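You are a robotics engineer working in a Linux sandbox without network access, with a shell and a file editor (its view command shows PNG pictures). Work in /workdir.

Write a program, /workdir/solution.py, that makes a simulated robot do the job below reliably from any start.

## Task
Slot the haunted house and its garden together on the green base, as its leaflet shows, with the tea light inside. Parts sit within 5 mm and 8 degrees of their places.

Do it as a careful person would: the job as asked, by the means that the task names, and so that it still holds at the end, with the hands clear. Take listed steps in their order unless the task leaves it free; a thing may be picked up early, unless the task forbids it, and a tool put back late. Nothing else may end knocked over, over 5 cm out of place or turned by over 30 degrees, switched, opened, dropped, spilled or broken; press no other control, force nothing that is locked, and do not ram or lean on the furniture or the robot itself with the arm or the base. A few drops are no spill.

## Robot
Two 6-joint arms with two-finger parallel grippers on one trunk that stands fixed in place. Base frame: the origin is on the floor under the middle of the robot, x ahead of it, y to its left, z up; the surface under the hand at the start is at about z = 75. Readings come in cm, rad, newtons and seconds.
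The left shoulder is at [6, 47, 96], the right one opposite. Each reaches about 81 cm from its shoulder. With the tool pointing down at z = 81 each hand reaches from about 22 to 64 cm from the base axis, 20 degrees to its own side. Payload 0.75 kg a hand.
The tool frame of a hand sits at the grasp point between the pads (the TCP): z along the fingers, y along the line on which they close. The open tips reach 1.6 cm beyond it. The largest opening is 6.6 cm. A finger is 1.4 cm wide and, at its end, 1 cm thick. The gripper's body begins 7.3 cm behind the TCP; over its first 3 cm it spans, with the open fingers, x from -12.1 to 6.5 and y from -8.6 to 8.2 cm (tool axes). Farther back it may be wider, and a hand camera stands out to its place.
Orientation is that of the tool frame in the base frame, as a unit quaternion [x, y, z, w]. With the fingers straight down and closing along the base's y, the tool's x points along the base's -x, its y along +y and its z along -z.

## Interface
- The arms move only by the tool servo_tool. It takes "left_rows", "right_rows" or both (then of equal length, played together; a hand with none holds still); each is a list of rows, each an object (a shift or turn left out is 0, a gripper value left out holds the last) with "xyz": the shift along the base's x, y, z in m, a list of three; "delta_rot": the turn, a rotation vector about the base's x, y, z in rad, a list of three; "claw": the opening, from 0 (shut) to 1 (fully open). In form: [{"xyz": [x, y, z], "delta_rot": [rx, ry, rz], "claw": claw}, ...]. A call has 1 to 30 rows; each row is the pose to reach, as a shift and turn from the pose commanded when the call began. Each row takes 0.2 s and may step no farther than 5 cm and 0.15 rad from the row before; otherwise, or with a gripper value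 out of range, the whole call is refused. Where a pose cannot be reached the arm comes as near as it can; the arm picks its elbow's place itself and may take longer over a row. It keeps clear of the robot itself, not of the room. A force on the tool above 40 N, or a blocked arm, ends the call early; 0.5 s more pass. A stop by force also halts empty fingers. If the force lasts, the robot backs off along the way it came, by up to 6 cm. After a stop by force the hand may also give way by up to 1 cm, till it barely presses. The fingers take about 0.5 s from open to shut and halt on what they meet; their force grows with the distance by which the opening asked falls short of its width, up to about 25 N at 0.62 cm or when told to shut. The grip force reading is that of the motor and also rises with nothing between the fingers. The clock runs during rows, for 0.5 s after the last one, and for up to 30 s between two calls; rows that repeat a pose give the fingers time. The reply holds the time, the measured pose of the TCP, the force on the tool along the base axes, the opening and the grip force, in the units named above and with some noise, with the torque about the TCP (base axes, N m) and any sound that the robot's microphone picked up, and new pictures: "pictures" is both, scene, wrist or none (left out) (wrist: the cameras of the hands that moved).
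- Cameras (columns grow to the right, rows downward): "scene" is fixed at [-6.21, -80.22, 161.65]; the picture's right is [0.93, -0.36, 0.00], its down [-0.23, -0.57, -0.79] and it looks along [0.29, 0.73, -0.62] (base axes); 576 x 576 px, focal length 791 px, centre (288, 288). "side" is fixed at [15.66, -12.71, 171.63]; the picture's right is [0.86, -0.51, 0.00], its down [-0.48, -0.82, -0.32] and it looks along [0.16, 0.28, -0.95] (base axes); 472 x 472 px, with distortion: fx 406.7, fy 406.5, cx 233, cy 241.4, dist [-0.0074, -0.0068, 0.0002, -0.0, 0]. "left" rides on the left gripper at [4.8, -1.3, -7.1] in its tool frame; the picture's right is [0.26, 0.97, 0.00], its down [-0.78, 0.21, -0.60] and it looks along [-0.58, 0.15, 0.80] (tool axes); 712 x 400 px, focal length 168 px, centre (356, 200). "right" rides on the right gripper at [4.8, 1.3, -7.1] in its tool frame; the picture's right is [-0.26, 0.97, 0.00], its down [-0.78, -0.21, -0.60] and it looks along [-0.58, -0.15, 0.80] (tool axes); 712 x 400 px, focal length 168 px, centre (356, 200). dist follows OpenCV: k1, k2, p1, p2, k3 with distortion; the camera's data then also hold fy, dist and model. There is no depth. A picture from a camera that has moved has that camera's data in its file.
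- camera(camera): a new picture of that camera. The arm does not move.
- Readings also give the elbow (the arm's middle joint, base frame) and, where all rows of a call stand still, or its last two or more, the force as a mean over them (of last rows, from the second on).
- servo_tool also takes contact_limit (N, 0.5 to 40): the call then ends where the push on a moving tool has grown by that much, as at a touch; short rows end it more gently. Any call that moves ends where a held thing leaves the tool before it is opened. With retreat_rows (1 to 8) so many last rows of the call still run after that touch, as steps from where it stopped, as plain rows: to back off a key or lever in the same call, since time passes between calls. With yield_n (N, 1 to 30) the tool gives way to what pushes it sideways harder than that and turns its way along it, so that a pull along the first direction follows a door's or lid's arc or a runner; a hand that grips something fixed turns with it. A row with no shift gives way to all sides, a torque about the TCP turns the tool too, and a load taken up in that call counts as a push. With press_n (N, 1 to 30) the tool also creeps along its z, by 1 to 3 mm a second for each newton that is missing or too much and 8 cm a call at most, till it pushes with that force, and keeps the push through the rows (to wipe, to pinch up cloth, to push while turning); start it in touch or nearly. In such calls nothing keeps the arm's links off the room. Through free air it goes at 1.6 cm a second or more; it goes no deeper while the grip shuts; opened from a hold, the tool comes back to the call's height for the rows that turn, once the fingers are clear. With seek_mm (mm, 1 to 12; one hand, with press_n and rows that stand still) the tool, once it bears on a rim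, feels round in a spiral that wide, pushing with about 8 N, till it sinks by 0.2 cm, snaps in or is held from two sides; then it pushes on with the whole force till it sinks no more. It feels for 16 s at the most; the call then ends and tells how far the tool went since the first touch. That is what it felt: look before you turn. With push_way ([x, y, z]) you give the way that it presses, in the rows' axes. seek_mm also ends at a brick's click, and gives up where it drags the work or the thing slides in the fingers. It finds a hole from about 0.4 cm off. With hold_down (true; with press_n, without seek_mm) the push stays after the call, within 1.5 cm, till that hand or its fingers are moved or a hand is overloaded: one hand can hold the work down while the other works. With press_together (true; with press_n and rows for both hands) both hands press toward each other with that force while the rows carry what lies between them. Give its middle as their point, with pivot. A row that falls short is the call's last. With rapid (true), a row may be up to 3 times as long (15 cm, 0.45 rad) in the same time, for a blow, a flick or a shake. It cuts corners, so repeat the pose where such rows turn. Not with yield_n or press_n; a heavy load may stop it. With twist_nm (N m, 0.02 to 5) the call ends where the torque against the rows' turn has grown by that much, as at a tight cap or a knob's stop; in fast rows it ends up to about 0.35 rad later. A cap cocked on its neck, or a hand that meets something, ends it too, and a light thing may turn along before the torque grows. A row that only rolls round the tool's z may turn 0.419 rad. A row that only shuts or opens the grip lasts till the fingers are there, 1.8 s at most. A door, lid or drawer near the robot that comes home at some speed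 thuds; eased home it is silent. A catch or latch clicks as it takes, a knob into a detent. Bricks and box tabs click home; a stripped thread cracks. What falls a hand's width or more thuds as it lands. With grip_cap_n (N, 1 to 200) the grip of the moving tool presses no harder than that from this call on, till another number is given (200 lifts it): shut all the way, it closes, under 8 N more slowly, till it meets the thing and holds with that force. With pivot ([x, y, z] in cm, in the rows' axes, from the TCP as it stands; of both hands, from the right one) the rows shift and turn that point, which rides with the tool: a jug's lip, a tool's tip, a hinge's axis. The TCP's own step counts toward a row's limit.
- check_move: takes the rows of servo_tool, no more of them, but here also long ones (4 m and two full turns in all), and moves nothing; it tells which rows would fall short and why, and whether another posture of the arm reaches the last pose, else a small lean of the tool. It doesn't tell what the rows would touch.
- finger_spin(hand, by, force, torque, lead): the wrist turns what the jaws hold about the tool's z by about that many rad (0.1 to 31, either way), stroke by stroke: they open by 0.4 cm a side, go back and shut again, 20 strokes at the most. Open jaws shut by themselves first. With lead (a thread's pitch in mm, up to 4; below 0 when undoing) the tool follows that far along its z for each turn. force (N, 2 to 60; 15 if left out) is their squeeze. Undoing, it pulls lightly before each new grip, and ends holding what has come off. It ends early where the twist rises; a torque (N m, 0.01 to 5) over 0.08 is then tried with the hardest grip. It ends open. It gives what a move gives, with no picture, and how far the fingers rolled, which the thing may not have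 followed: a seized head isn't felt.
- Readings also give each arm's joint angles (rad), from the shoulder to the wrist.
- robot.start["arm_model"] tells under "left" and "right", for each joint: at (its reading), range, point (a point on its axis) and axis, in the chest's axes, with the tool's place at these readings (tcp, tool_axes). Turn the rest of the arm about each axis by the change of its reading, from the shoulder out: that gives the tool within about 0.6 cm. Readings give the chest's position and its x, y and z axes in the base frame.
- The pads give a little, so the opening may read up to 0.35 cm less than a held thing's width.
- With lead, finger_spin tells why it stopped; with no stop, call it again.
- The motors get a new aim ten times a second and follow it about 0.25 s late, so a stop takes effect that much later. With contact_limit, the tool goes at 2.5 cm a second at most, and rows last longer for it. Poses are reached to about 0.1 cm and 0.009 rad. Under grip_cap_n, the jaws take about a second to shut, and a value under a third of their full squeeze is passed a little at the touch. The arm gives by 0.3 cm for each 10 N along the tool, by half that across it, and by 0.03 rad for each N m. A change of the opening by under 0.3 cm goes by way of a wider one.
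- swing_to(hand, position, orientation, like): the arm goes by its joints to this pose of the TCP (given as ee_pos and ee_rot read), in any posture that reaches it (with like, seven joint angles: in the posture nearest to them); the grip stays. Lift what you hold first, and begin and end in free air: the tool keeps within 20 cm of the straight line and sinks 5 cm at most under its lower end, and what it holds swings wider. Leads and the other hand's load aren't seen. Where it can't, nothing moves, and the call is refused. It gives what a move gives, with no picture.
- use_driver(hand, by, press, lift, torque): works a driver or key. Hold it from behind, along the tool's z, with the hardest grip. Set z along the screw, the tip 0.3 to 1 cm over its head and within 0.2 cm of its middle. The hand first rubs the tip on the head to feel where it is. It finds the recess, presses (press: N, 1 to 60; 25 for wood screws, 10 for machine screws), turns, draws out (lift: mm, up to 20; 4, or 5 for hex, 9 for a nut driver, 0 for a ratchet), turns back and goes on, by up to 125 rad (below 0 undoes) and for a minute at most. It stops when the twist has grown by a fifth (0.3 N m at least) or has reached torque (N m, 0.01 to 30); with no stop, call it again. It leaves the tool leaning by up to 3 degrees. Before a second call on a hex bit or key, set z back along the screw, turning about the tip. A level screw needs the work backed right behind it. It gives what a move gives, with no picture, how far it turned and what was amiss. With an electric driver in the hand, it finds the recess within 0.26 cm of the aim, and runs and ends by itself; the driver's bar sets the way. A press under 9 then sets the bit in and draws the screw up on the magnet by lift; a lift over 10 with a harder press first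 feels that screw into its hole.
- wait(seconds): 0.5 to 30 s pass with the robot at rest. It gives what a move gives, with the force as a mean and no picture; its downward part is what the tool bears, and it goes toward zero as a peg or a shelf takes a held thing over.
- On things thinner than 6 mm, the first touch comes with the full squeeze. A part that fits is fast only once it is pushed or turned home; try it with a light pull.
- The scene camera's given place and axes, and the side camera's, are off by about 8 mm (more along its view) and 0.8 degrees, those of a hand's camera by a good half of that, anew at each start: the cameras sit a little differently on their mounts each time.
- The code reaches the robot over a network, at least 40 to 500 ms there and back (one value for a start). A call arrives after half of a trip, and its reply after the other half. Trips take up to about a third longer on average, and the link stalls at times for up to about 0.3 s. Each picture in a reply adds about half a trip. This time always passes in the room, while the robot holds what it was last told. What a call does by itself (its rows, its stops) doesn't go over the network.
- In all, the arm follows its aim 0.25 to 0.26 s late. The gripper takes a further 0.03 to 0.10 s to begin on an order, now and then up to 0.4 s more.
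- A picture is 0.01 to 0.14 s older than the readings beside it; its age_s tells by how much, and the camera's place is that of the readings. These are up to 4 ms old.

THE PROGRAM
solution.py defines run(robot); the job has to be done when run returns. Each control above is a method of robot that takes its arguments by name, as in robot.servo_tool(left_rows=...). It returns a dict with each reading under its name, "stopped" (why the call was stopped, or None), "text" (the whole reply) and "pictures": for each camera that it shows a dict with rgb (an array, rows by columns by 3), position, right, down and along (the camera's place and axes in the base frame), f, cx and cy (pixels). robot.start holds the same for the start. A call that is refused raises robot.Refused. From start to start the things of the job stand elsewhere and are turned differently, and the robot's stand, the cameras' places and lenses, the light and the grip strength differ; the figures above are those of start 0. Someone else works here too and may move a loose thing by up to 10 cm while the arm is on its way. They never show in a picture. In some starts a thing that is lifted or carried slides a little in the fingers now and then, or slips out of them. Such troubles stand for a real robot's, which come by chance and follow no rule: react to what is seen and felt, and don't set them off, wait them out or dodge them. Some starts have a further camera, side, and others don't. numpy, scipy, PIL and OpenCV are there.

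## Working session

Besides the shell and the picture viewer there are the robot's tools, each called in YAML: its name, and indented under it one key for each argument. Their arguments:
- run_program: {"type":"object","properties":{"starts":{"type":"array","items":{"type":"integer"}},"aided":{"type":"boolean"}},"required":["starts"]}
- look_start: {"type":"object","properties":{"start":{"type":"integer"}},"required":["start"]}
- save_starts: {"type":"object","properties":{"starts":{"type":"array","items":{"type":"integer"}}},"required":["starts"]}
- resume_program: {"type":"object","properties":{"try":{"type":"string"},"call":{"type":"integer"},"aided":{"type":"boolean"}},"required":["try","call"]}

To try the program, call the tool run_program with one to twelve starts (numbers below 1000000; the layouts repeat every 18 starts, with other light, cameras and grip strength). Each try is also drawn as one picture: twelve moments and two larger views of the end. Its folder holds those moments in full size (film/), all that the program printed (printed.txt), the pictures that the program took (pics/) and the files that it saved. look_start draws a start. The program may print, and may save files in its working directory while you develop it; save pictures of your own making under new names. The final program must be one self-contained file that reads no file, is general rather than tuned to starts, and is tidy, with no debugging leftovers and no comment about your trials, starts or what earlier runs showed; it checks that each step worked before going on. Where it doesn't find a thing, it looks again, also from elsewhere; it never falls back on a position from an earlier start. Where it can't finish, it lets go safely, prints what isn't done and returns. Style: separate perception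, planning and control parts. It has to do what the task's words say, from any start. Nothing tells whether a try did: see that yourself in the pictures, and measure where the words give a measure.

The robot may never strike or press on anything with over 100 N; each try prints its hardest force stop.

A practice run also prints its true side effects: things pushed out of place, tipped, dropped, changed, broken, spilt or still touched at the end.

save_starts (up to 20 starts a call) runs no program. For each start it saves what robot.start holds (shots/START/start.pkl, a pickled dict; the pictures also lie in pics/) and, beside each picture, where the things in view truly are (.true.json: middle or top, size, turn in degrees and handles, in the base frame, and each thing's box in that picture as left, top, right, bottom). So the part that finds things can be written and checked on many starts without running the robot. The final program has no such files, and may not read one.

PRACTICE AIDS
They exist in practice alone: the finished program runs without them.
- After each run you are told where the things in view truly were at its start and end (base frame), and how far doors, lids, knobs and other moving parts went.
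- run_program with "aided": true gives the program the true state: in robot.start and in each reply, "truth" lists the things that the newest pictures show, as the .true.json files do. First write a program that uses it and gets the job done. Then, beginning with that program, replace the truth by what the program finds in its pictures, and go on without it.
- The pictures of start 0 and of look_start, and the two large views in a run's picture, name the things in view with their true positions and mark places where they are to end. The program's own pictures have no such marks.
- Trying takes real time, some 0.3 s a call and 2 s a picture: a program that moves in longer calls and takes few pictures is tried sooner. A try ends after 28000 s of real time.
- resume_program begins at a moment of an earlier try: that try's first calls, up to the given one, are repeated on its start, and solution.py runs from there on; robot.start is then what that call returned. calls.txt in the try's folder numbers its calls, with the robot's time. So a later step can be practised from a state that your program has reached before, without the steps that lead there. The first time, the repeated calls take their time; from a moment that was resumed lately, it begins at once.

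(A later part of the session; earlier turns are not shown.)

```bash
cd /workdir; cat dev/src/m3_planning.py dev/src/m4_control.py
```

```text
# ==================================================================================================
# Planning
# ==================================================================================================

FREE = 2.5
STEEPEST = 52.0
TABLE = box(-50, 150, -150, 150, TABLE_Z - 10, TABLE_Z, HIDDEN)
UNSEEN = (box(0, 150, -150, 150, TABLE_Z, TABLE_Z + 13, HIDDEN), box(58, 150, -150, 150, TABLE_Z, 101, HIDDEN))
NEIGHBOURS = box(-20, 30, -60, -17, -BOARD, 3.0, HIDDEN)
GRIP_AXES = pose(yaw=90, roll=180)
HAND_DOWN = pose(yaw=180, roll=180)


def outline_points(solids, pitch):
    points = np.concatenate([np.r_[solid.corners, solid.edge_point] for solid in solids])
    return points[np.unique(np.round(points / pitch), axis=0, return_index=True)[1]]


FINGER_POINTS = {sign: np.r_[FINGERS[sign][0].corners, outline_points(FINGERS[sign], 1.0)] for sign in (-1, 1)}
PALM_POINTS = {side: outline_points([*PALM, CAMERA_HOUSING[side]], 1.5) for side in SIDES}
FOREARM_POINTS = outline_points([FOREARM], 3.0)


def other(side):
    return SIDES[1 - SIDES.index(side)]


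def reachable(chain, tool):
    """The joints for a tool pose, if they stay off their limits and off a straight elbow or wrist."""
    joints = chain.solve(tool)
    if joints is None or joints[4] < 0.3 or stretch(chain, tool) > 0.98:
        return None
    return joints if (np.abs(joints - chain.limits.mean(1)) < np.ptp(chain.limits, axis=1) / 2 - 0.14).all() else None


def stretch(chain, tool):
    """The share of the arm's length that a tool pose takes."""
    length = np.linalg.norm(chain.elbow - chain.shoulder) + np.linalg.norm(chain.wrist - chain.elbow)
    return np.linalg.norm(apply(tool @ inverse(chain.tool), chain.wrist) - chain.shoulder) / length


class Obstacles:
    """What one arm has to keep clear of: convex blocks, each with a margin, and points on the parts."""

    def __init__(self, world, side, without=None, with_other_arm=True):
        self.side, self.chain = side, world.chains[side]
        self.blocks = [(np.eye(4), TABLE, 0.0), (np.eye(4), STAND, 1.0)]
        clouds = [np.zeros((1, 3))]
        if "leaflet" in world.local:
            self.blocks.append((inverse(world.frame("garden rack")), NEIGHBOURS, 0.0))
        else:
            self.blocks += [(np.eye(4), solid, 0.0) for solid in UNSEEN]
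        for name in world.things():
            shape = SHAPES[name]
            if shape.kind == "fixture":
                self.blocks.append((inverse(world.frame(name)), shape.solids[0], 0.7 * (name == "leaflet")))
            elif name != without and world.parent[name] != side:
                clouds.append(apply(world.frame(name), shape.points))
        self.points = np.concatenate(clouds)
        self.tree = cKDTree(self.points)
        if with_other_arm:
            self.add_arm(world, other(side))

    def add_arm(self, world, side):
        tool = world.frame(side)
        pieces = finger_solids(world.gaps[side]) + [(solid, np.eye(4)) for solid in (*PALM, CAMERA_HOUSING[side])]
        self.blocks += [(inverse(tool @ local), solid, 0.5) for solid, local in pieces]
        self.blocks.append((inverse(world.chains[side].forearm(world.true_joints(side))), FOREARM, 1.5))

    def _from_blocks(self, points):
        return min(solid.distance(apply(frame, points)).min() - margin for frame, solid, margin in self.blocks)

    def part_clearance(self, name, frame):
        points = apply(frame, SHAPES[name].points[::2])
        return min(self._from_blocks(points), self.tree.query(points, distance_upper_bound=6)[0].min())

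    def clearance(self, joints, gap, also=np.zeros((0, 3))):
        """The least distance of hand and forearm from the obstacles and from some further points."""
        tool = self.chain.forward(joints)
        hand = np.concatenate([PALM_POINTS[self.side]] +
                              [FINGER_POINTS[sign] + [0, sign * gap / 2, 0] for sign in (-1, 1)])
        least = self._from_blocks(np.r_[apply(tool, hand), apply(self.chain.forearm(joints), FOREARM_POINTS)])
        points = apply(inverse(tool), np.r_[self.points, also])
        points = points[(np.abs(points - [-3, 0, -10]) < [14, 13, 16]).all(1)]
        if len(points):
            pieces = finger_solids(gap) + [(solid, np.eye(4)) for solid in (*PALM, CAMERA_HOUSING[self.side])]
            least = min(least, *(solid.distance(points - local[:3, 3]).min() for solid, local in pieces))
        return least


class Traveller:
    """Finds ways through free air for one arm and what it holds."""

    def __init__(self, world, side, gap=None, with_other_arm=True):
        self.chain, self.start = world.chains[side], world.true_joints(side)
        self.gap = max(world.gaps[side], gap or 0)
        self.obstacles = Obstacles(world, side, with_other_arm=with_other_arm)
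        self.load = world.held(side)
        self.grip = world.local.get(self.load)

    def clearance(self, joints):
        least = self.obstacles.clearance(joints, self.gap)
        if self.load:
            least = min(least, self.obstacles.part_clearance(self.load, self.chain.forward(joints) @ self.grip))
        return least

    def raised(self, tool, height):
        """The joints for a pose this much higher, drawn towards the shoulder where the reach is short."""
        inward = unit((self.chain.shoulder - tool[:3, 3]) * [1, 1, 0])
        for draw in (0, 0.05, 0.12, 0.25, 0.5):
            lifted = moved(tool, height * (UP + draw * inward))
            joints = self.chain.solve(lifted)
            if joints is not None and stretch(self.chain, lifted) < 0.988:
                return joints
        return None

    def free_above(self, tool, least=0.0):
        """The joints for the lowest pose above a tool pose that lies in free air, or else the freest."""
        best = (-np.inf, None)
        for height in np.arange(least, least + 17, 1.0):
            joints = self.raised(tool, height)
            if joints is not None:
                best = max(best, (min(self.clearance(joints), FREE), joints), key=lambda entry: entry[0])
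                if best[0] >= FREE:
                    break
        return best[1]

    def _is_clear(self, stations, needed):
        for start, end in zip(stations, stations[1:]):
            count = int(np.abs((end - start) * [60, 60, 45, 25, 25, 12]).max() / 1.5) + 2
            shares = np.random.default_rng(0).permutation(np.linspace(0, 1, count))
            if any(self.clearance(start + share * (end - start)) < needed for share in shares):
                return False
        return True

    def route(self, goal, detours=()):
        """Stations in joint space that lead to the goal, by way of higher poses if need be."""
        needed = min(FREE - 0.5, self.clearance(self.start) - 0.3, self.clearance(goal) - 0.3)
        ends = [self.chain.forward(joints) for joints in (self.start, goal)]
        for between in [[]] + [[detour] for detour in detours]:
            for height in (0, 92, 97, 102, 108, 114):
                tops = [self.raised(tool, max(height - tool[2, 3], 0)) for tool in ends]
                if all(top is not None for top in tops):
                    stations = [self.start, tops[0], *between, tops[1], goal]
                    if self._is_clear(stations, needed):
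                        return stations[1:]
        return None


def parking(chain):
    """The joints at which an arm is out of the other's way."""
    return chain.solve(moved(HAND_DOWN, chain.shoulder + [24, -np.sign(chain.shoulder[1]) * 8, 10]))


@dataclass
class Place:
    """A pose for a part, given in a parent, and the height above it at which the part is first guided."""

    parent: str
    local: np.ndarray
    entry: float = 0.0
    final: bool = False

    def frame(self, world):
        return world.frame(self.parent) @ self.local


def final_place(name):
    return Place("base", STEPS[name], ENTRY.get(name, TAB_DEPTH), True)


def opening(name, releasing=False):
    """The gap with which the fingers come to a part, or leave it."""
    shape = SHAPES[name]
    return min(MAX_GAP, shape.width + (1.1 if releasing else 2.4 if shape.round else 1.7))


def grips(name):
    """The ways to hold a part, as the tool's pose in the part's frame and a cost."""
    shape = SHAPES[name]
    beyond = 0.5 if shape.round else 0.0
    limit = 100 if shape.kind == "pumpkin" else 45
    return [(pose(0, y, z, roll=tilt) @ GRIP_AXES @ pose(*(beyond * UP - TIP)), 0.7 * rank)
            for rank, (y, z) in enumerate(shape.pinches)
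            for tilt in np.linspace(-limit, limit, 2 * (limit // 9) + 1)]


def spins(name):
    """The turns about its own z that leave a part as it is."""
    return [pose(yaw=yaw) for yaw in range(0, 360, 15 if SHAPES[name].round else 180)]


def levelled(name, frame):
    """The pose of a round part, spun so that its y is level."""
    rise = frame[2, :2]
    if SHAPES[name].round and np.linalg.norm(rise) > 0.2:
        return frame @ pose(yaw=np.degrees(np.arctan2(rise[1], rise[0])))
    return frame


class Handling:
    """Rates the ways in which the arms can take a part from a pose or leave it there."""

    def __init__(self, world, name, frame, taking):
        self.name, self.frame, self.chains = name, levelled(name, frame), world.chains
        self.gap = opening(name, not taking)
        self.obstacles = {side: Obstacles(world, side, name, with_other_arm=False) for side in SIDES}
        self.own = apply(self.frame, SHAPES[name].points)
        self.spins, self.rated = spins(name), {}

    def postures(self, side, grip):
        """The spins at which an arm reaches a grip, each with a cost that leaves out the obstacles."""
        chain, found = self.chains[side], []
        for spin in self.spins:
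            tool = self.frame @ spin @ grip
            lean = angle_between(tool[:3, 2], -UP)
            joints = reachable(chain, tool) if lean < STEEPEST and abs(tool[2, 1]) < 0.2 else None
            if joints is not None:
                cost = ((lean / 25) ** 2 + (tool[2, 1] / 0.1) ** 2 + 0.08 * joints[5] ** 2 +
                        (max(stretch(chain, tool) - 0.94, 0) / 0.03) ** 2 + (max(0.7 - joints[4], 0) / 0.3) ** 2)
                found.append((cost, joints, self.frame @ spin))
        return sorted(found, key=lambda entry: entry[0])

    def best(self, side, grip):
        """The least cost of a grip, and the part's pose with the spin that gives it."""
        key, best = (side, grip.tobytes()), (np.inf, None)
        if key not in self.rated:
            for cost, joints, frame in self.postures(side, grip):
                if cost < best[0]:
                    cost += self._crowding(side, joints, frame @ grip, best[0] - cost)
                    best = min(best, (cost, frame), key=lambda entry: entry[0])
            self.rated[key] = best
        return self.rated[key]

    def _crowding(self, side, joints, tool, bound):
        obstacles, cost = self.obstacles[side], 0.0
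        for height in (0, 1.5, 3.5, 6):
            joints = self.chains[side].solve(moved(tool, height * UP)) if height else joints
            if joints is None:
                return np.inf
            around = obstacles.clearance(joints, self.gap)
            if around < 0.1 or obstacles.clearance(joints, self.gap, self.own) < 0.03:
                return np.inf
            cost = max(cost, 5 * max(1.3 - around, 0) ** 2)
            if cost > bound:
                break
        return cost


def best_leg(source, target, choices):
    """The cheapest of the (side, grip, cost) choices that suits both ends, as (cost, side, grip)."""
    bounds = []
    for side, grip, cost in choices:
        ends = [end.postures(side, grip)[:1] for end in (source, target) if end]
        if all(ends):
            bounds.append((cost + sum(end[0][0] for end in ends), side, grip, cost))
    best = (np.inf, None, None)
    for bound, side, grip, cost in sorted(bounds, key=lambda entry: entry[0]):
        if bound < best[0]:
            total = cost + sum(end.best(side, grip)[0] for end in (source, target) if end)
            best = min(best, (total, side, grip), key=lambda entry: entry[0])
    return best


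def spare_slots(world, name):
    """Free slots of the base in which a plate can stand for a while."""
    half, lowest = SHAPES[name].foot
    obstacles = Obstacles(world, SIDES[0], name, with_other_arm=False)
    places = [Place("base", pose(x, y, -TAB_DEPTH - lowest), TAB_DEPTH)
              for x, y, length in sorted(SLOTS["base"], key=lambda slot: -slot[2]) if length >= half]
    return [place for place in places
            if obstacles.tree.query(apply(place.frame(world), SHAPES[name].points))[0].min() > 1.0]


def spare_ground(world, name, most=6):
    """Free, even spots on the boards where a part can lie for a while."""
    shape, found = SHAPES[name], []
    obstacles = Obstacles(world, SIDES[0], name, with_other_arm=False)
    support = 2.0 if shape.round else shape.radius - 1.5
    for board in BOARDS:
        half_x, half_y = SHAPES[board].corners.max(0)[:2] - support - 0.5
        pits = [(x, y + along) for x, y, half in SLOTS[board] for along in np.linspace(-half, half, 7)]
        pits += [*HOLES[board], *([(3, 0), *arc(3, 0, 2)] if board == "base" else [])]
        for spot in itertools.product(np.arange(-half_x, half_x, 1.0), np.arange(-half_y, half_y, 1.0)):
            centre = apply(world.frame(board), [*spot, 1.5])
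            room = obstacles.tree.query(centre)[0] - shape.radius
            if room > 1.5 and (not shape.round or np.linalg.norm(np.subtract(pits, spot), axis=1).min() > 1.9):
                far = max(np.linalg.norm(centre - world.chains[side].shoulder) for side in SIDES)
                found.append((far - 2 * min(room, 5), board, spot, centre))
    kept = []
    for _, board, spot, centre in sorted(found, key=lambda entry: entry[0]):
        if len(kept) < most and all(np.linalg.norm(centre - entry[2]) > 6 for entry in kept):
            kept.append((board, spot, centre))
    rests = [(48, yaw) for yaw in range(0, 360, 90)] if shape.kind == "pumpkin" else [(0, 0)]
    return [Place(board, pose(*spot) @ resting(shape, *rest)) for board, spot, _ in kept for rest in rests]


@dataclass
class Transfer:
    """One arm takes a part from `source` with a grip and leaves it at a place."""

    side: str
    grip: np.ndarray
    source: np.ndarray
    place: Place


RELAY_COST = 7.0


def plan_transfer(world, name, sides=SIDES):
    """The next move of a part: to its final place or, where no grip serves both ends, to a spare one."""
    holder = world.parent[name] if world.parent[name] in SIDES else None
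    any_grip = [(side, grip, cost) for side in SIDES for grip, cost in grips(name)]
    first = [(holder, inverse(world.local[name]), 0)] if holder else [way for way in any_grip if way[0] in sides]
    source = None if holder else Handling(world, name, world.frame(name), True)
    final = final_place(name)
    goal = Handling(world, name, final.frame(world), False)
    options = [(best_leg(source, goal, first), goal, final)]
    if options[0][0][0] > RELAY_COST + 4:
        for place in spare_slots(world, name) if SHAPES[name].kind == "plate" else spare_ground(world, name):
            stop = Handling(world, name, place.frame(world), True)
            cost, side, grip = best_leg(source, stop, first)
            if cost + RELAY_COST < min(option[0][0] for option in options):
                cost += RELAY_COST + min(best_leg(stop, goal, any_grip)[0], 1e3 if holder else np.inf)
                options.append(((cost, side, grip), stop, place))
    (cost, side, grip), target, place = min(options, key=lambda option: option[0][0])
    if not np.isfinite(cost):
        return None
    local = inverse(world.frame(place.parent)) @ target.best(side, grip)[1]
    return Transfer(side, grip, source and source.best(side, grip)[1], replace(place, local=local))


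def sight_line(side):
    """A frame at a hand's camera whose z points at the part of the picture that the fingers leave free."""
    return pose(*CAMERA_MOUNT[side][:3, 3], pitch=-12)


def viewpoints(world, side, target, obstacles, elevations=(25, 42, 60), distances=(17, 22, 29)):
    """For each direction, the nearest reachable and free pose from which a camera looks at a point."""
    for elevation, azimuth in itertools.product(elevations, range(0, 360, 30)):
        for distance, spin in itertools.product(distances, (180, 0, 90, -90)):
            sight = pose(*target, yaw=azimuth, pitch=-90 - elevation) @ pose(z=-distance, yaw=spin)
            joints = reachable(world.chains[side], sight @ inverse(sight_line(side)))
            if joints is not None and abs(joints[3]) < 1.7 and obstacles.clearance(joints, MAX_GAP) > FREE + 0.7:
                yield joints
                break


def blur_left(world, side, joints, name):
    """How uncertain a part's corners would still be after a look from these joints."""
    twin = world.supposing(side, joints)
    twin.gaps[side] = MAX_GAP
    edges = visible_edges(twin, View(twin, side), name)
    weight = edges.weight * np.where(edges.known.all(1), 1, 0.5)
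    weight *= min(1.0, INDEPENDENT_EDGES / (weight.sum() + 1e-9))
    shape = SHAPES[name]
    carry = adjoint(pose(*shape.centre))
    prior = carry @ np.diag(spread((0.3 if shape.round else 0.1, 0.3, 0.3), 4) ** 2) @ carry.T
    after = np.linalg.inv(np.linalg.inv(prior) + (edges.rows.T * weight) @ edges.rows / EDGE_NOISE ** 2)
    corners = shape.corners * [0, 0, 1] if shape.round else shape.corners
    pull = np.concatenate([np.broadcast_to(np.eye(3), (len(corners), 3, 3)), -skew(corners)], axis=2)
    return np.sqrt(np.einsum("nij,jk,nik->", pull, after, pull) / len(corners))


def best_viewpoints(world, side, name, obstacles):
    """Joints from which an arm can look at a part, the most telling first."""
    target, now = apply(world.frame(name), SHAPES[name].centre), world.true_joints(side)
    found = list(viewpoints(world, side, target, obstacles))
    if world.gaps[side] > MAX_GAP - 0.5 and obstacles.clearance(now, MAX_GAP) > FREE:
        found.append(now)
    return sorted(found, key=lambda joints: blur_left(world, side, joints, name) + 0.004 * np.abs(joints - now).max())


# ==================================================================================================
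# Control
# ==================================================================================================

DEAD_BAND = np.array([5.5, 11.0, 6.5, 3.2, 2.7, 7.0]) / 1000
ENCODER_STEP = 0.00153
ROW_SHIFT, ROW_TURN, ROWS_PER_CALL = 3.5, 0.125, 24


class Arms:
    """Moves the arms by increments of their joints, and takes up the play of each joint as it reverses.

    `command` is the running estimate of the joints that the robot aims for, and `play` how far each
    joint's aim stands from the middle of its dead band.
    """

    def __init__(self, robot, world):
        self.robot, self.world, self.reply = robot, world, robot.start
        self.command = {side: world.joints[side].copy() for side in SIDES}
        self.play = {side: np.zeros(6) for side in SIDES}

    def _call(self, **arguments):
        self.reply = self.robot.servo_tool(**arguments)
        self.world.read(self.reply)
        return self.reply

    def pictures(self, sides):
        """Views of the hands' cameras, with the arms at rest."""
        reply = self._call(pictures="wrist", **{side + "_rows": [{"xyz": [0, 0, 0]}] for side in sides})
        self.world.age()
        return [View(self.world, side, reply["pictures"][side]) for side in sides]

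    def grip(self, side, gap):
        row = {"xyz": [0, 0, 0], "claw": float(np.clip(gap / MAX_GAP, 0, 1))}
        self._call(**{side + "_rows": [row] * 2})

    def _aims(self, side, path):
        """The joints to command so that the arm passes through the true joints of a path."""
        anchor = self.world.true_joints(side)
        base, play, aims = self.command[side] - self.play[side] - anchor, self.play[side], []
        for joints in path:
            moving = np.abs(joints - anchor) > 0.45 * ENCODER_STEP
            play = np.where(moving, np.sign(joints - anchor) * DEAD_BAND, play)
            anchor = np.where(moving, joints, anchor)
            aims.append(base + anchor + play)
        return aims

    def _rows(self, side, aims):
        """Rows that lead through these commanded joints, each with the joints that it commands."""
        chain, last = self.world.chains[side], self.command[side]
        origin = chain.forward(last)
        for aim in aims:
            step = to_twist(inverse(chain.forward(last)) @ chain.forward(aim))
            count = int(max(np.linalg.norm(step[:3]) / 4.2, np.linalg.norm(step[3:]) / 0.14)) + 1
            for joints in np.linspace(last, aim, count + 1)[1:]:
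                tool = chain.forward(joints)
                turn = Rotation.from_matrix(tool[:3, :3] @ origin[:3, :3].T).as_rotvec()
                yield {"xyz": list((tool[:3, 3] - origin[:3, 3]) / 100), "delta_rot": list(turn)}, joints
            last = aim

    def follow(self, side, path, gap=None, **options):
        """Takes an arm through true joints, one for each row. Returns whether nothing stopped it."""
        aims = self._aims(side, path)
        for first in range(0, len(aims), ROWS_PER_CALL):
            rows, commands = zip(*itertools.islice(self._rows(side, aims[first:first + ROWS_PER_CALL]), 30))
            if gap is not None:
                rows[0]["claw"] = float(np.clip(gap / MAX_GAP, 0, 1))
            before = self.world.joints[side]
            stopped = self._call(**{side + "_rows": list(rows)}, **options)["stopped"]
            travel, sent = self.world.joints[side] - before, commands[-1] - self.command[side]
            if stopped:
                sent = travel + np.where(np.abs(travel) > ENCODER_STEP, np.sign(travel) * DEAD_BAND - self.play[side], 0)
            self.play[side] = self._play_after(side, commands, sent, travel, stopped)
            self.command[side] = self.command[side] + sent
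            if stopped:
                return False
        return True

    def _play_after(self, side, commands, sent, travel, stopped):
        play = np.clip(self.play[side] + sent - travel, -DEAD_BAND, DEAD_BAND)
        if stopped:
            return play
        dragged = self.play[side]
        for change in np.diff([self.command[side], *commands], axis=0):
            dragged = np.clip(dragged + change, -DEAD_BAND, DEAD_BAND)
        return np.where(np.abs(travel) > 1.5 * ENCODER_STEP, dragged, play)

    def travel(self, side, stations, gap=None):
        """Goes through stations in joint space at an even pace, and ends gently."""
        chain, last, path = self.world.chains[side], self.world.true_joints(side), []
        for station in stations:
            fine = np.linspace(last, station, 25)
            tools = [chain.forward(joints) for joints in fine]
            steps = [to_twist(inverse(first) @ second) for first, second in zip(tools, tools[1:])]
            rows = 24 * max(max(np.linalg.norm(step[:3]) / ROW_SHIFT, np.linalg.norm(step[3:]) / ROW_TURN)
                            for step in steps)
            if rows > 0.02:
                path += list(np.linspace(last, station, int(rows) + 2)[1:])
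            last = station
        path = path or [last]
        if len(path) > 2:
            path.insert(-1, 0.3 * path[-2] + 0.7 * path[-1])
        return self.follow(side, path, gap)

    def line(self, side, tool, pace=1.0, **options):
        """Moves the tool straight to a pose, by `pace` cm a row."""
        chain, start = self.world.chains[side], self.world.frame(side)
        step = to_twist(inverse(start) @ tool)
        count = int(max(np.linalg.norm(step[:3]) / pace, np.linalg.norm(step[3:]) / 0.06)) + 1
        path = [chain.solve(start @ from_twist(step * share)) for share in np.linspace(0, 1, count + 1)[1:]]
        return all(joints is not None for joints in path) and self.follow(side, path, **options)

    def miss(self, side, tool, point):
        """The shift, at a point in the tool's frame, and the turn in degrees that are left to a pose."""
        now = self.world.frame(side)
        turn = np.degrees(np.linalg.norm(to_twist(inverse(now) @ tool)[3:]))
        return apply(tool, point) - apply(now, point), turn

    def settle(self, side, tool, point=TIP, within=0.1, tries=4):
        """Corrects by the joint readings till a point that rides with the tool is where it should be."""
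        for attempt in range(tries + 1):
            shift, turn = self.miss(side, tool, point)
            if np.linalg.norm(shift * [1, 1, 0.5]) < within and turn < 8 * within:
                return True
            if attempt < tries:
                self.line(side, tool, 0.7)
        return False
```

```bash
cd /workdir; cat dev/src/m5_job.py; cat dev/eng.py dev/truth.py dev/t14.py dev/show.py dev/mont.py
```

```text
# ==================================================================================================
# The job
# ==================================================================================================

LEAFLET_BY_RACK = pose(15.8, 23.8, -BOARD)
LOOSE = ("roof", "tea light", "first pumpkin", "second pumpkin")
ATTEMPTS = 7


class Setback(Exception):
    """A step did not work out, and the part has to be looked at afresh."""


def deviation(name, first, second):
    """The distance in cm and the angle in degrees between two poses of a part, apart from its symmetry."""
    shape = SHAPES[name]
    distance = np.linalg.norm(apply(first, shape.centre) - apply(second, shape.centre))
    if shape.round:
        return distance, angle_between(first[:3, 2], second[:3, 2])
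    return distance, min(np.degrees(np.linalg.norm(to_twist(inverse(first @ spin) @ second)[3:]))
                         for spin in spins(name))


class Job:
    """Puts the kit together, part by part, and checks each move in the pictures of both hands."""

    def __init__(self, robot):
        self.world = World(robot.start)
        self.arms = Arms(robot, self.world)
        self.views = []

    # ---- Looking -----------------------------------------------------------------------------

    def look(self, *sides, focus=None):
        """Takes pictures and updates the world from them. Returns whether the part in focus was seen."""
        world, seen = self.world, False
        self.views = self.arms.pictures(sides)
        for view in self.views:
            for name in [view.side, *world.things(), other(view.side)]:
                if name != focus and world.parent.get(name) not in SIDES:
                    sighting = track(world, view, name)
                    if name == "base" and sighting.amount > 80 and sighting.share < 0.55:
                        self.recover_base(view)
        for view in self.views if focus else ():
            seen |= bool(track(world, view, focus))
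        return seen

    def recover_base(self, view):
        trial = self.world.copy()
        trial.loosen("base", ON_TABLE)
        if track(trial, view, "base").share > 0.6:
            self.world.adopt(trial)

    def look_at_load(self, name, *sides):
        """Measures how a part sits in the fingers, where it may have slid. Returns whether it was seen."""
        world = self.world
        pinch = pose(*apply(inverse(world.local[name]), TIP))
        pinch[:3, :3] = world.local[name][:3, :3].T
        across = 2.0 if SHAPES[name].round else 0.3
        world.loosen(name, spread((0.2, 0.01, 0.2), (across, 3, across)), pinch)
        if self.look(*sides, focus=name):
            return True
        trial = world.copy()
        trial.loosen(name, spread((0.6, 0.03, 0.6), (2 * across, 12, 2 * across)), pinch)
        if any([track(trial, view, name) for view in self.views]):
            world.adopt(trial)
            return True
        return False

    def overhead(self, side, x, y, height=104.0):
        """Takes a hand high above a spot, or as near to it as the arm reaches."""
        chain, spot = self.world.chains[side], np.array([x, y, height])
        while (joints := reachable(chain, moved(HAND_DOWN, spot))) is None:
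            spot += 0.08 * (chain.forward(parking(chain))[:3, 3] - spot)
        self.go(side, joints, MAX_GAP)

    def survey(self):
        """Finds the boards, the leaflet and the loose parts, and calibrates the arms on the way."""
        world, views = self.world, []
        for spots in (((31, 26), (31, -16)), ((44, 24), (46, -14)), ((38, 12), (36, -28)), ((30, 40), (36, -4))):
            for side, spot in reversed(list(zip(SIDES, spots))):
                self.overhead(side, *spot)
            self.look(*SIDES)
            views += self.views
            for name in BOARDS:
                if name not in world.local:
                    find(world, views[-4:], name)
            if all(name in world.local for name in BOARDS) and len(views) > 2:
                break
        else:
            raise Setback("the base and the racks were not all found")
        world.put("leaflet", None, world.frame("garden rack") @ LEAFLET_BY_RACK, spread((0.7, 0.7, 0.05), (0.1, 1, 1)))
        for view in views:
            track(world, view, "leaflet")
        for name in LOOSE:
            find(world, views[-4:], name)

    def inspect(self, name, spot):
        """Looks at a spot from two sides and searches it for a part."""
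        world, views = self.world, []
        for side in sorted(SIDES * 2, key=lambda side: np.linalg.norm(world.chains[side].shoulder - spot))[:2]:
            taken = [world.frame(eye(view.side), view)[:3, 3] for view in views]
            chain, now = world.chains[side], world.true_joints(side)
            options = list(viewpoints(world, side, spot, Obstacles(world, side, with_other_arm=False), (50, 68), (19, 26)))

            def cost(joints):
                camera = apply(chain.forward(joints), CAMERA_MOUNT[side][:3, 3])
                apart = min([np.linalg.norm(camera - place) for place in taken] + [14])
                return np.abs(joints - now).max() - apart / 3 + np.linalg.norm(camera - spot) / 7

            if options:
                self.go(side, min(options, key=cost), MAX_GAP)
                self.look(side)
                views += self.views
        return bool(views) and find(world, views, name, spot)

    def search(self, name, last=None):
        """Looks for a part where it last was, and then all over the bench."""
        world = self.world
        world.forget(name)
        spots = [apply(world.frame(board), (x, y, 0)) for x in (-9, 12)
                 for board, y in (("garden rack", -8), ("garden rack", 10), ("base", 5), ("wall rack", 0))]
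        if last is not None:
            spots = [np.r_[last[:2], ground(world, last)], *sorted(spots, key=lambda spot: np.linalg.norm(spot - last))]
        if not any(self.inspect(name, spot) for spot in spots):
            raise Setback("it was not found")

    # ---- Moving ------------------------------------------------------------------------------

    def go(self, side, joints, gap=None):
        """Takes an arm through free air to these joints; the other arm makes way if it has to."""
        world = self.world
        traveller, detours = Traveller(world, side, gap), [parking(world.chains[side])]
        unhindered = Traveller(world, side, gap, with_other_arm=False).clearance(joints)
        stations = traveller.route(joints, detours) if traveller.clearance(joints) >= min(unhindered, FREE) else None
        if stations is None:
            self.park(other(side))
            stations = Traveller(world, side, gap).route(joints, detours)
        if stations is None or not self.arms.travel(side, stations, gap):
            raise Setback("the arm did not get through")

    def park(self, side):
        stations = Traveller(self.world, side).route(parking(self.world.chains[side]))
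        if stations is None or not self.arms.travel(side, stations):
            raise Setback("the arm could not make way")

    def make_room(self, side, tool):
        """Sends the other arm off if it is near a pose that this one is about to take."""
        joints = self.world.chains[side].solve(tool)
        if Obstacles(self.world.supposing(side, joints), other(side)).clearance(
                self.world.true_joints(other(side)), self.world.gaps[other(side)]) < FREE - 0.5:
            self.park(other(side))

    def withdraw(self, side, least=0.0):
        """Lifts a hand straight up into free air."""
        world = self.world
        start = world.frame(side)
        joints = Traveller(world, side, with_other_arm=False).free_above(start, least)
        if joints is not None:
            top = world.chains[side].forward(joints)
            if top[2, 3] - start[2, 3] > 0.2:
                self.arms.line(side, top)

    def check_load(self, name, side):
        if self.world.gaps[side] < max(SHAPES[name].width - 0.7, 0.07):
            raise Setback("it is not in the fingers")

    # ---- Taking and putting ------------------------------------------------------------------

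    def take(self, name, transfer):
        """Brings the fingers round a part, shuts them and lifts it clear."""
        world, arms, side = self.world, self.arms, transfer.side
        grip = inverse(world.frame(name)) @ transfer.source @ transfer.grip
        centre = apply(world.frame(name), SHAPES[name].centre)
        planned = world.frame(name) @ grip

        def tool():
            if SHAPES[name].round:
                return moved(planned, apply(world.frame(name), SHAPES[name].centre) - centre)
            return world.frame(name) @ grip

        def confirm():
            if world.parent[name] is None:
                lay(world, name, world.frame(name), 0.2, 2)
            if not self.look(side, focus=name):
                raise Setback("it is not where it was")

        self.make_room(side, planned)
        self.go(side, Traveller(world, side, opening(name), False).free_above(planned, 2), opening(name))
        confirm()
        top = apply(world.frame(name), SHAPES[name].corners)[:, 2].max() - apply(tool(), TIP)[2]
        arms.settle(side, moved(tool(), (top + 0.6) * UP), within=0.3)
        arms.line(side, tool(), 0.6)
        confirm()
        if not arms.settle(side, tool(), within=0.08) and np.linalg.norm(arms.miss(side, tool(), TIP)[0]) > 0.3:
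            raise Setback("the fingers did not get round it")
        arms.grip(side, 0)
        self.check_load(name, side)
        self.enter_grip(name, side)
        arms.line(side, moved(world.frame(side), 1.6 * UP), 0.4)
        self.withdraw(side)
        self.check_load(name, side)

    def enter_grip(self, name, side):
        """Notes that the fingers hold a part, which they have drawn into their middle."""
        world = self.world
        world.attach(name, side)
        local = world.local[name]
        pinch = pose(*apply(inverse(local), TIP))
        middle = SHAPES[name].centre if SHAPES[name].round else pinch[:3, 3] * [0, 1, 1]
        world.local[name] = moved(local, [0, -apply(local, middle)[1], 0])
        pinch[:3, :3] = local[:3, :3].T
        world.loosen(name, spread((0.1, 0.04, 0.1), (1.5, 3, 1.5)), pinch)

    def watch(self, name, side, tools):
        """Brings the other hand's camera to where it sees a held part at the first of these tool poses."""
        world, helper = self.world, other(side)
        twins = [world.supposing(side, world.chains[side].solve(tool)) for tool in tools]
        obstacles = Obstacles(world, helper)
        for twin in twins:
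            obstacles.add_arm(twin, side)
        for joints in best_viewpoints(twins[0], helper, name, obstacles)[:4]:
            stations = Traveller(world, helper, MAX_GAP).route(joints, [parking(world.chains[helper])])
            if stations is not None:
                self.arms.travel(helper, stations, MAX_GAP)
                return
        self.park(helper)

    def put(self, name, side, place):
        """Carries the held part to a place, lines it up, lowers it in and lets it go."""
        world, arms = self.world, self.arms

        def tool(height):
            return moved(place.frame(world), height * UP) @ inverse(world.local[name])

        self.make_room(side, tool(0))
        self.go(side, Traveller(world, side, with_other_arm=False).free_above(tool(place.entry), 2))
        self.check_load(name, side)
        self.watch(name, side, [tool(place.entry + 0.5), tool(0)])
        for _ in range(4):
            self.line_up(name, side, place, tool)
            if self.lower(name, side, place, tool):
                break
            arms.line(side, moved(world.frame(side), (place.entry + 0.8 - self.height(name, place)) * UP), 0.5)
        else:
            raise Setback("it does not go in")
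        self.release(name, side, place)

    def height(self, name, place):
        return self.world.frame(name)[2, 3] - place.frame(self.world)[2, 3]

    def line_up(self, name, side, place, tool):
        """Brings the part to just above its entry, by turns of looking and correcting."""
        world, arms = self.world, self.arms
        for attempt in range(6):
            self.check_load(name, side)
            self.look_at_load(name, other(side), side)
            foot = apply(world.local[name], [0, 0, SHAPES[name].foot[1]])
            shift, turn = arms.miss(side, tool(place.entry + 0.35), foot)
            if attempt and np.linalg.norm(shift[:2]) < 0.1 and abs(shift[2]) < 0.25 and turn < 1.5:
                return
            if np.linalg.norm(shift[:2]) > 0.5 or turn > 4:
                arms.settle(side, tool(max(self.height(name, place), place.entry + 1.0)), foot, 0.3)
            arms.line(side, tool(place.entry + 0.35), 0.7)
            arms.settle(side, tool(place.entry + 0.35), foot, 0.06, 3)

    def lower(self, name, side, place, tool):
        """Lowers the part in short steps till it goes no further. Returns whether it then sits home."""
        world, arms, stalls = self.world, self.arms, 0
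        while stalls < 2 and (height := self.height(name, place)) > -0.6:
            arms.line(side, tool(height - np.clip(height + 0.2, 0.5, 1.2)), 0.3, contact_limit=12)
            self.check_load(name, side)
            stalls = stalls + 1 if height - self.height(name, place) < 0.12 else 0
            stalls += bool(stalls and self.height(name, place) < 0.15)
        world.loosen("base", spread((0.05, 0.05, 0.005), (0.01, 0.01, 0.2)))
        self.look_at_load(name, other(side), side)
        distance, angle = deviation(name, world.frame(name), place.frame(world))
        return self.height(name, place) < 0.25 and distance < 0.8 and angle < 8

    def release(self, name, side, place):
        world, arms = self.world, self.arms
        self.ease_off(side)
        arms.grip(side, opening(name, releasing=True))
        world.attach(name, place.parent)
        world.loosen(name, spread(0.1, 6 if SHAPES[name].round else 1.5))
        self.withdraw(side, 1.0)
        if not self.look(other(side), side, focus=name):
            raise Setback("it did not stay where it was put")

    def ease_off(self, side):
        self.arms.line(side, moved(self.world.frame(side), 0.15 * UP))

    # ---- The steps ---------------------------------------------------------------------------

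    def in_place(self, name):
        if name not in self.world.local or self.world.parent[name] in SIDES:
            return False
        distance, angle = deviation(name, self.world.within(name, "base"), STEPS[name])
        return distance < 0.4 and angle < 6.5

    def advance(self, name):
        """Moves a part one leg on: to its place, or to where it can be gripped anew."""
        world = self.world
        if name not in world.local:
            self.search(name)
        if world.parent[name] not in SIDES:
            if SHAPES[name].kind == "pumpkin":
                spot = apply(world.frame(name), SHAPES[name].centre)
                self.search(name, spot)
            transfer = plan_transfer(world, name)
            if transfer is None:
                raise Setback("no grip was found for it")
            self.take(name, transfer)
            self.look_at_load(name, transfer.side)
        transfer = plan_transfer(world, name)
        if transfer is None:
            raise Setback("no way was found to put it down")
        self.put(name, transfer.side, transfer.place)

    def recover(self, name):
        """After a setback: frees the hands and finds out where the part is."""
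        world = self.world
        if name not in world.local:
            return
        holder, last = world.parent[name], apply(world.frame(name), SHAPES[name].centre)
        if holder in SIDES:
            try:
                self.check_load(name, holder)
                self.withdraw(holder)
                return
            except Setback:
                world.forget(name)
        for side in SIDES:
            self.withdraw(side)
        self.search(name, last)

    def fit(self, name):
        for _ in range(ATTEMPTS):
            if self.in_place(name):
                return True
            try:
                self.advance(name)
            except Setback as setback:
                print(f"{name}: {setback}")
                self.recover(name)
        return self.in_place(name)

    def run(self):
        self.survey()
        for name in STEPS:
            self.fit(name)
        for side in SIDES:
            self.park(side)


def run(robot):
    Job(robot).run()
"""import helper: builds the modules into one namespace"""
import glob,os,sys,pickle,time,json
_d=os.path.dirname(os.path.abspath(__file__))
for _f in sorted(glob.glob(_d+'/src/m*.py')): exec(compile(open(_f).read(),_f,'exec'))
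sys.path.insert(0,_d)
from mont import mont
np.set_printoptions(precision=2,suppress=True,linewidth=200)
def overlay(world,view,names,scale=2,crop=None,wire=True):
    im=cv2.resize(np.ascontiguousarray(np.clip(view.rgb[...,::-1],0,255)).astype(np.uint8),None,fx=scale,fy=scale,interpolation=cv2.INTER_CUBIC)
    for n in names:
        if n not in world.local and n not in SIDES: continue
        e=visible_edges(world,view,n)
        if not len(e.pixel): continue
        pl,ft=edge_candidates(view,e,3);m=(ft*np.exp(-.5*(pl/.55)**2)).sum(1);m=m/(m+CLUTTER)
        for p,k in zip(e.pixel,m):
            c=(0,255,0) if k>.6 else (0,255,255) if k>.3 else (0,0,255)
            x,y=((p+.5)*scale-.5);cv2.circle(im,(int(round(x*4)),int(round(y*4))),4 if scale>2 else 2,c,-1,shift=2)
    if crop: im=im[crop[1]*scale:crop[3]*scale,crop[0]*scale:crop[2]*scale]
    return np.ascontiguousarray(im)
def synth(world,view):
    px=np.stack(np.meshgrid(np.arange(712),np.arange(400)),-1).reshape(-1,2).astype(float)
    i,m,r,_=render(view,world.frame(eye(view.side),view),world.scene(view),px,1)
    return np.clip(shaded(m,r),0,255).reshape(400,712,3)[...,::-1].astype(np.uint8)
def world6(log):
    w=World({s:Chain(log[0]['arm_model'][s],np.array([0,0,96.])) for s in SIDES});w.read(log[0])
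    w.offset={'left': np.array([-0.0068, -0.0053, 0.0074, 0.0222, -0.01, -0.0952]), 'right': np.array([-0.007, 0.0088, -0.0125, -0.0005, 0.0246, 0.0586])}
    for s,m in (('left',((-.56,.04,.01),(.3,-.35,.02))),('right',((-.27,.21,.34),(.31,-.49,0)))):
        T=CAMERA_MOUNT[s].copy();T[:3,3]+=m[0];T[:3,:3]=Rotation.from_rotvec(np.radians(m[1])).as_matrix()@T[:3,:3]
        w.put(eye(s),s,T,spread(.1,.2));w.cov[w.index[s],w.index[s]]=np.eye(6)*.004**2
    w.put('base',None,pose(28.4,16.5,76.5),spread((.05,.05,.02),(.05,.05,.3)))
    w.put('wall rack',None,pose(32,39.5,76.5),spread((.05,.05,.02),(.05,.05,.1)))
    w.put('garden rack',None,pose(34.6,-9,76.5),spread((.05,.05,.02),(.05,.05,.1)))
    for n,(r,T) in RACKED.items(): w.put(n,r,T,IN_SLOT)
    w.put('roof',None,pose(43.8,20.3,75+EAVES),ON_TABLE)
    w.put('tea light',None,pose(44,6.7,75),ON_TABLE)
    w.put('first pumpkin',None,pose(34.2,-20.6,75+PEG),spread(.2,3))
    w.put('leaflet',None,pose(50,14,75),spread((1,1,.05),(.1,1,2)))
    return w
import json,glob,numpy as np
def truth(k):
    T={}
    for f in glob.glob(f'/workdir/shots/{k}/pics/*.true.json'):
        for t in json.load(open(f))['things']: T[(t['name'],tuple(t['centre']))]=t
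    return list(T.values())
if __name__=='__main__':
    for k in range(18):
        T=truth(k);g=lambda n:[t for t in T if n in t['name']]
        print(k,[(t['centre'][:2],t['yaw']) for t in g('lawn')],[t['centre'][:2] for t in g('rear')],[t['centre'][:2] for t in g('moon')],[(t['centre'],t['yaw'],t['tilt']) for t in g('pumpkin')])
    print(set(t['name'] for k in range(18) for t in truth(k)))
import sys;sys.path.insert(0,'dev')
from eng import *
from truth import truth
model=pickle.load(open('runs/006_start6/log.pkl','rb'))[0]['arm_model']
def yaw(T): return np.degrees(np.arctan2(T[1,0],T[0,0]))
ims=[]
for k in map(int,sys.argv[1:]):
    st=pickle.load(open(f'shots/{k}/start.pkl','rb'));T=truth(k);g=lambda n:[t for t in T if n in t['name']]
    w=World({s:Chain(model[s],np.array([0,0,96.])) for s in SIDES});w.read(st);w.age()
    V=[View(w,s,st['pictures'][s]) for s in SIDES]
    print('start',k,g('lawn')[0]['centre'],g('lawn')[0]['yaw']+90,np.array(g('rear')[0]['centre'])-[10.5,0,0],np.array(g('moon')[0]['centre'])-[8.8,0,0],[(t['centre'],t['tilt']) for t in g('pump')])
    for v in V: track(w,v,v.side)
    for n in ['base','wall rack','garden rack','roof','tea light','first pumpkin','second pumpkin']:
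        for v in V:
            t=time.time()
            if n in w.local: r=track(w,v,n);r=f'{r.amount:.0f}/{r.share:.2f}'
            else: r=find(w,v,n)
            if n in w.local: F=w.frame(n);print('  ',n,v.side,r,apply(F,SHAPES[n].centre),'yaw %.1f tilt %.0f'%(yaw(F),angle_between(F[:3,2],UP)),'%.1fs'%(time.time()-t))
            else: print('  ',n,v.side,r,'%.1fs'%(time.time()-t))
        if n=='garden rack' and n in w.local: w.put('leaflet',None,w.frame(n)@pose(15.8,23.8,-1.5),spread((1,1,.05),(.1,1,2)))
    ims+=[overlay(w,v,w.things(),1) for v in V]
cv2.imwrite('dev/a.png',mont(ims,4,.68))
import sys;sys.path.insert(0,'dev')
from mont import *
# show.py run cam idx,idx,.. cols scale [crop x0,y0,x1,y1]
log=pickle.load(open(f'runs/{sys.argv[1]}/log.pkl','rb'))
idx=[int(i) for i in sys.argv[3].split(',')]
ims=[];lab=[]
for i in idx:
    for cam in sys.argv[2].split(','):
        p=log[i-1].get('pictures') or {}
        if cam in p:
            im=p[cam]['rgb'][:,:,::-1]
            if len(sys.argv)>6:
                x0,y0,x1,y1=map(int,sys.argv[6].split(','));im=im[y0:y1,x0:x1]
            ims.append(np.ascontiguousarray(im));lab.append(f"{i} {log[i-1].get('tag','')}")
cv2.imwrite('dev/a.png',mont(ims,int(sys.argv[4]),float(sys.argv[5]),lab))
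import cv2,sys,numpy as np,pickle
def mont(ims,cols,scale=1,labels=None):
    ims=[cv2.resize(i,None,fx=scale,fy=scale,interpolation=cv2.INTER_CUBIC if scale>1 else cv2.INTER_AREA) for i in ims]
    h=max(i.shape[0] for i in ims);w=max(i.shape[1] for i in ims)
    rows=(len(ims)+cols-1)//cols
    o=np.zeros((rows*h,cols*w,3),np.uint8)
    for k,i in enumerate(ims):
        y,x=(k//cols)*h,(k%cols)*w
        o[y:y+i.shape[0],x:x+i.shape[1]]=i
        if labels: cv2.putText(o,str(labels[k]),(x+4,y+16),0,0.55,(0,255,255),2)
    return o
```

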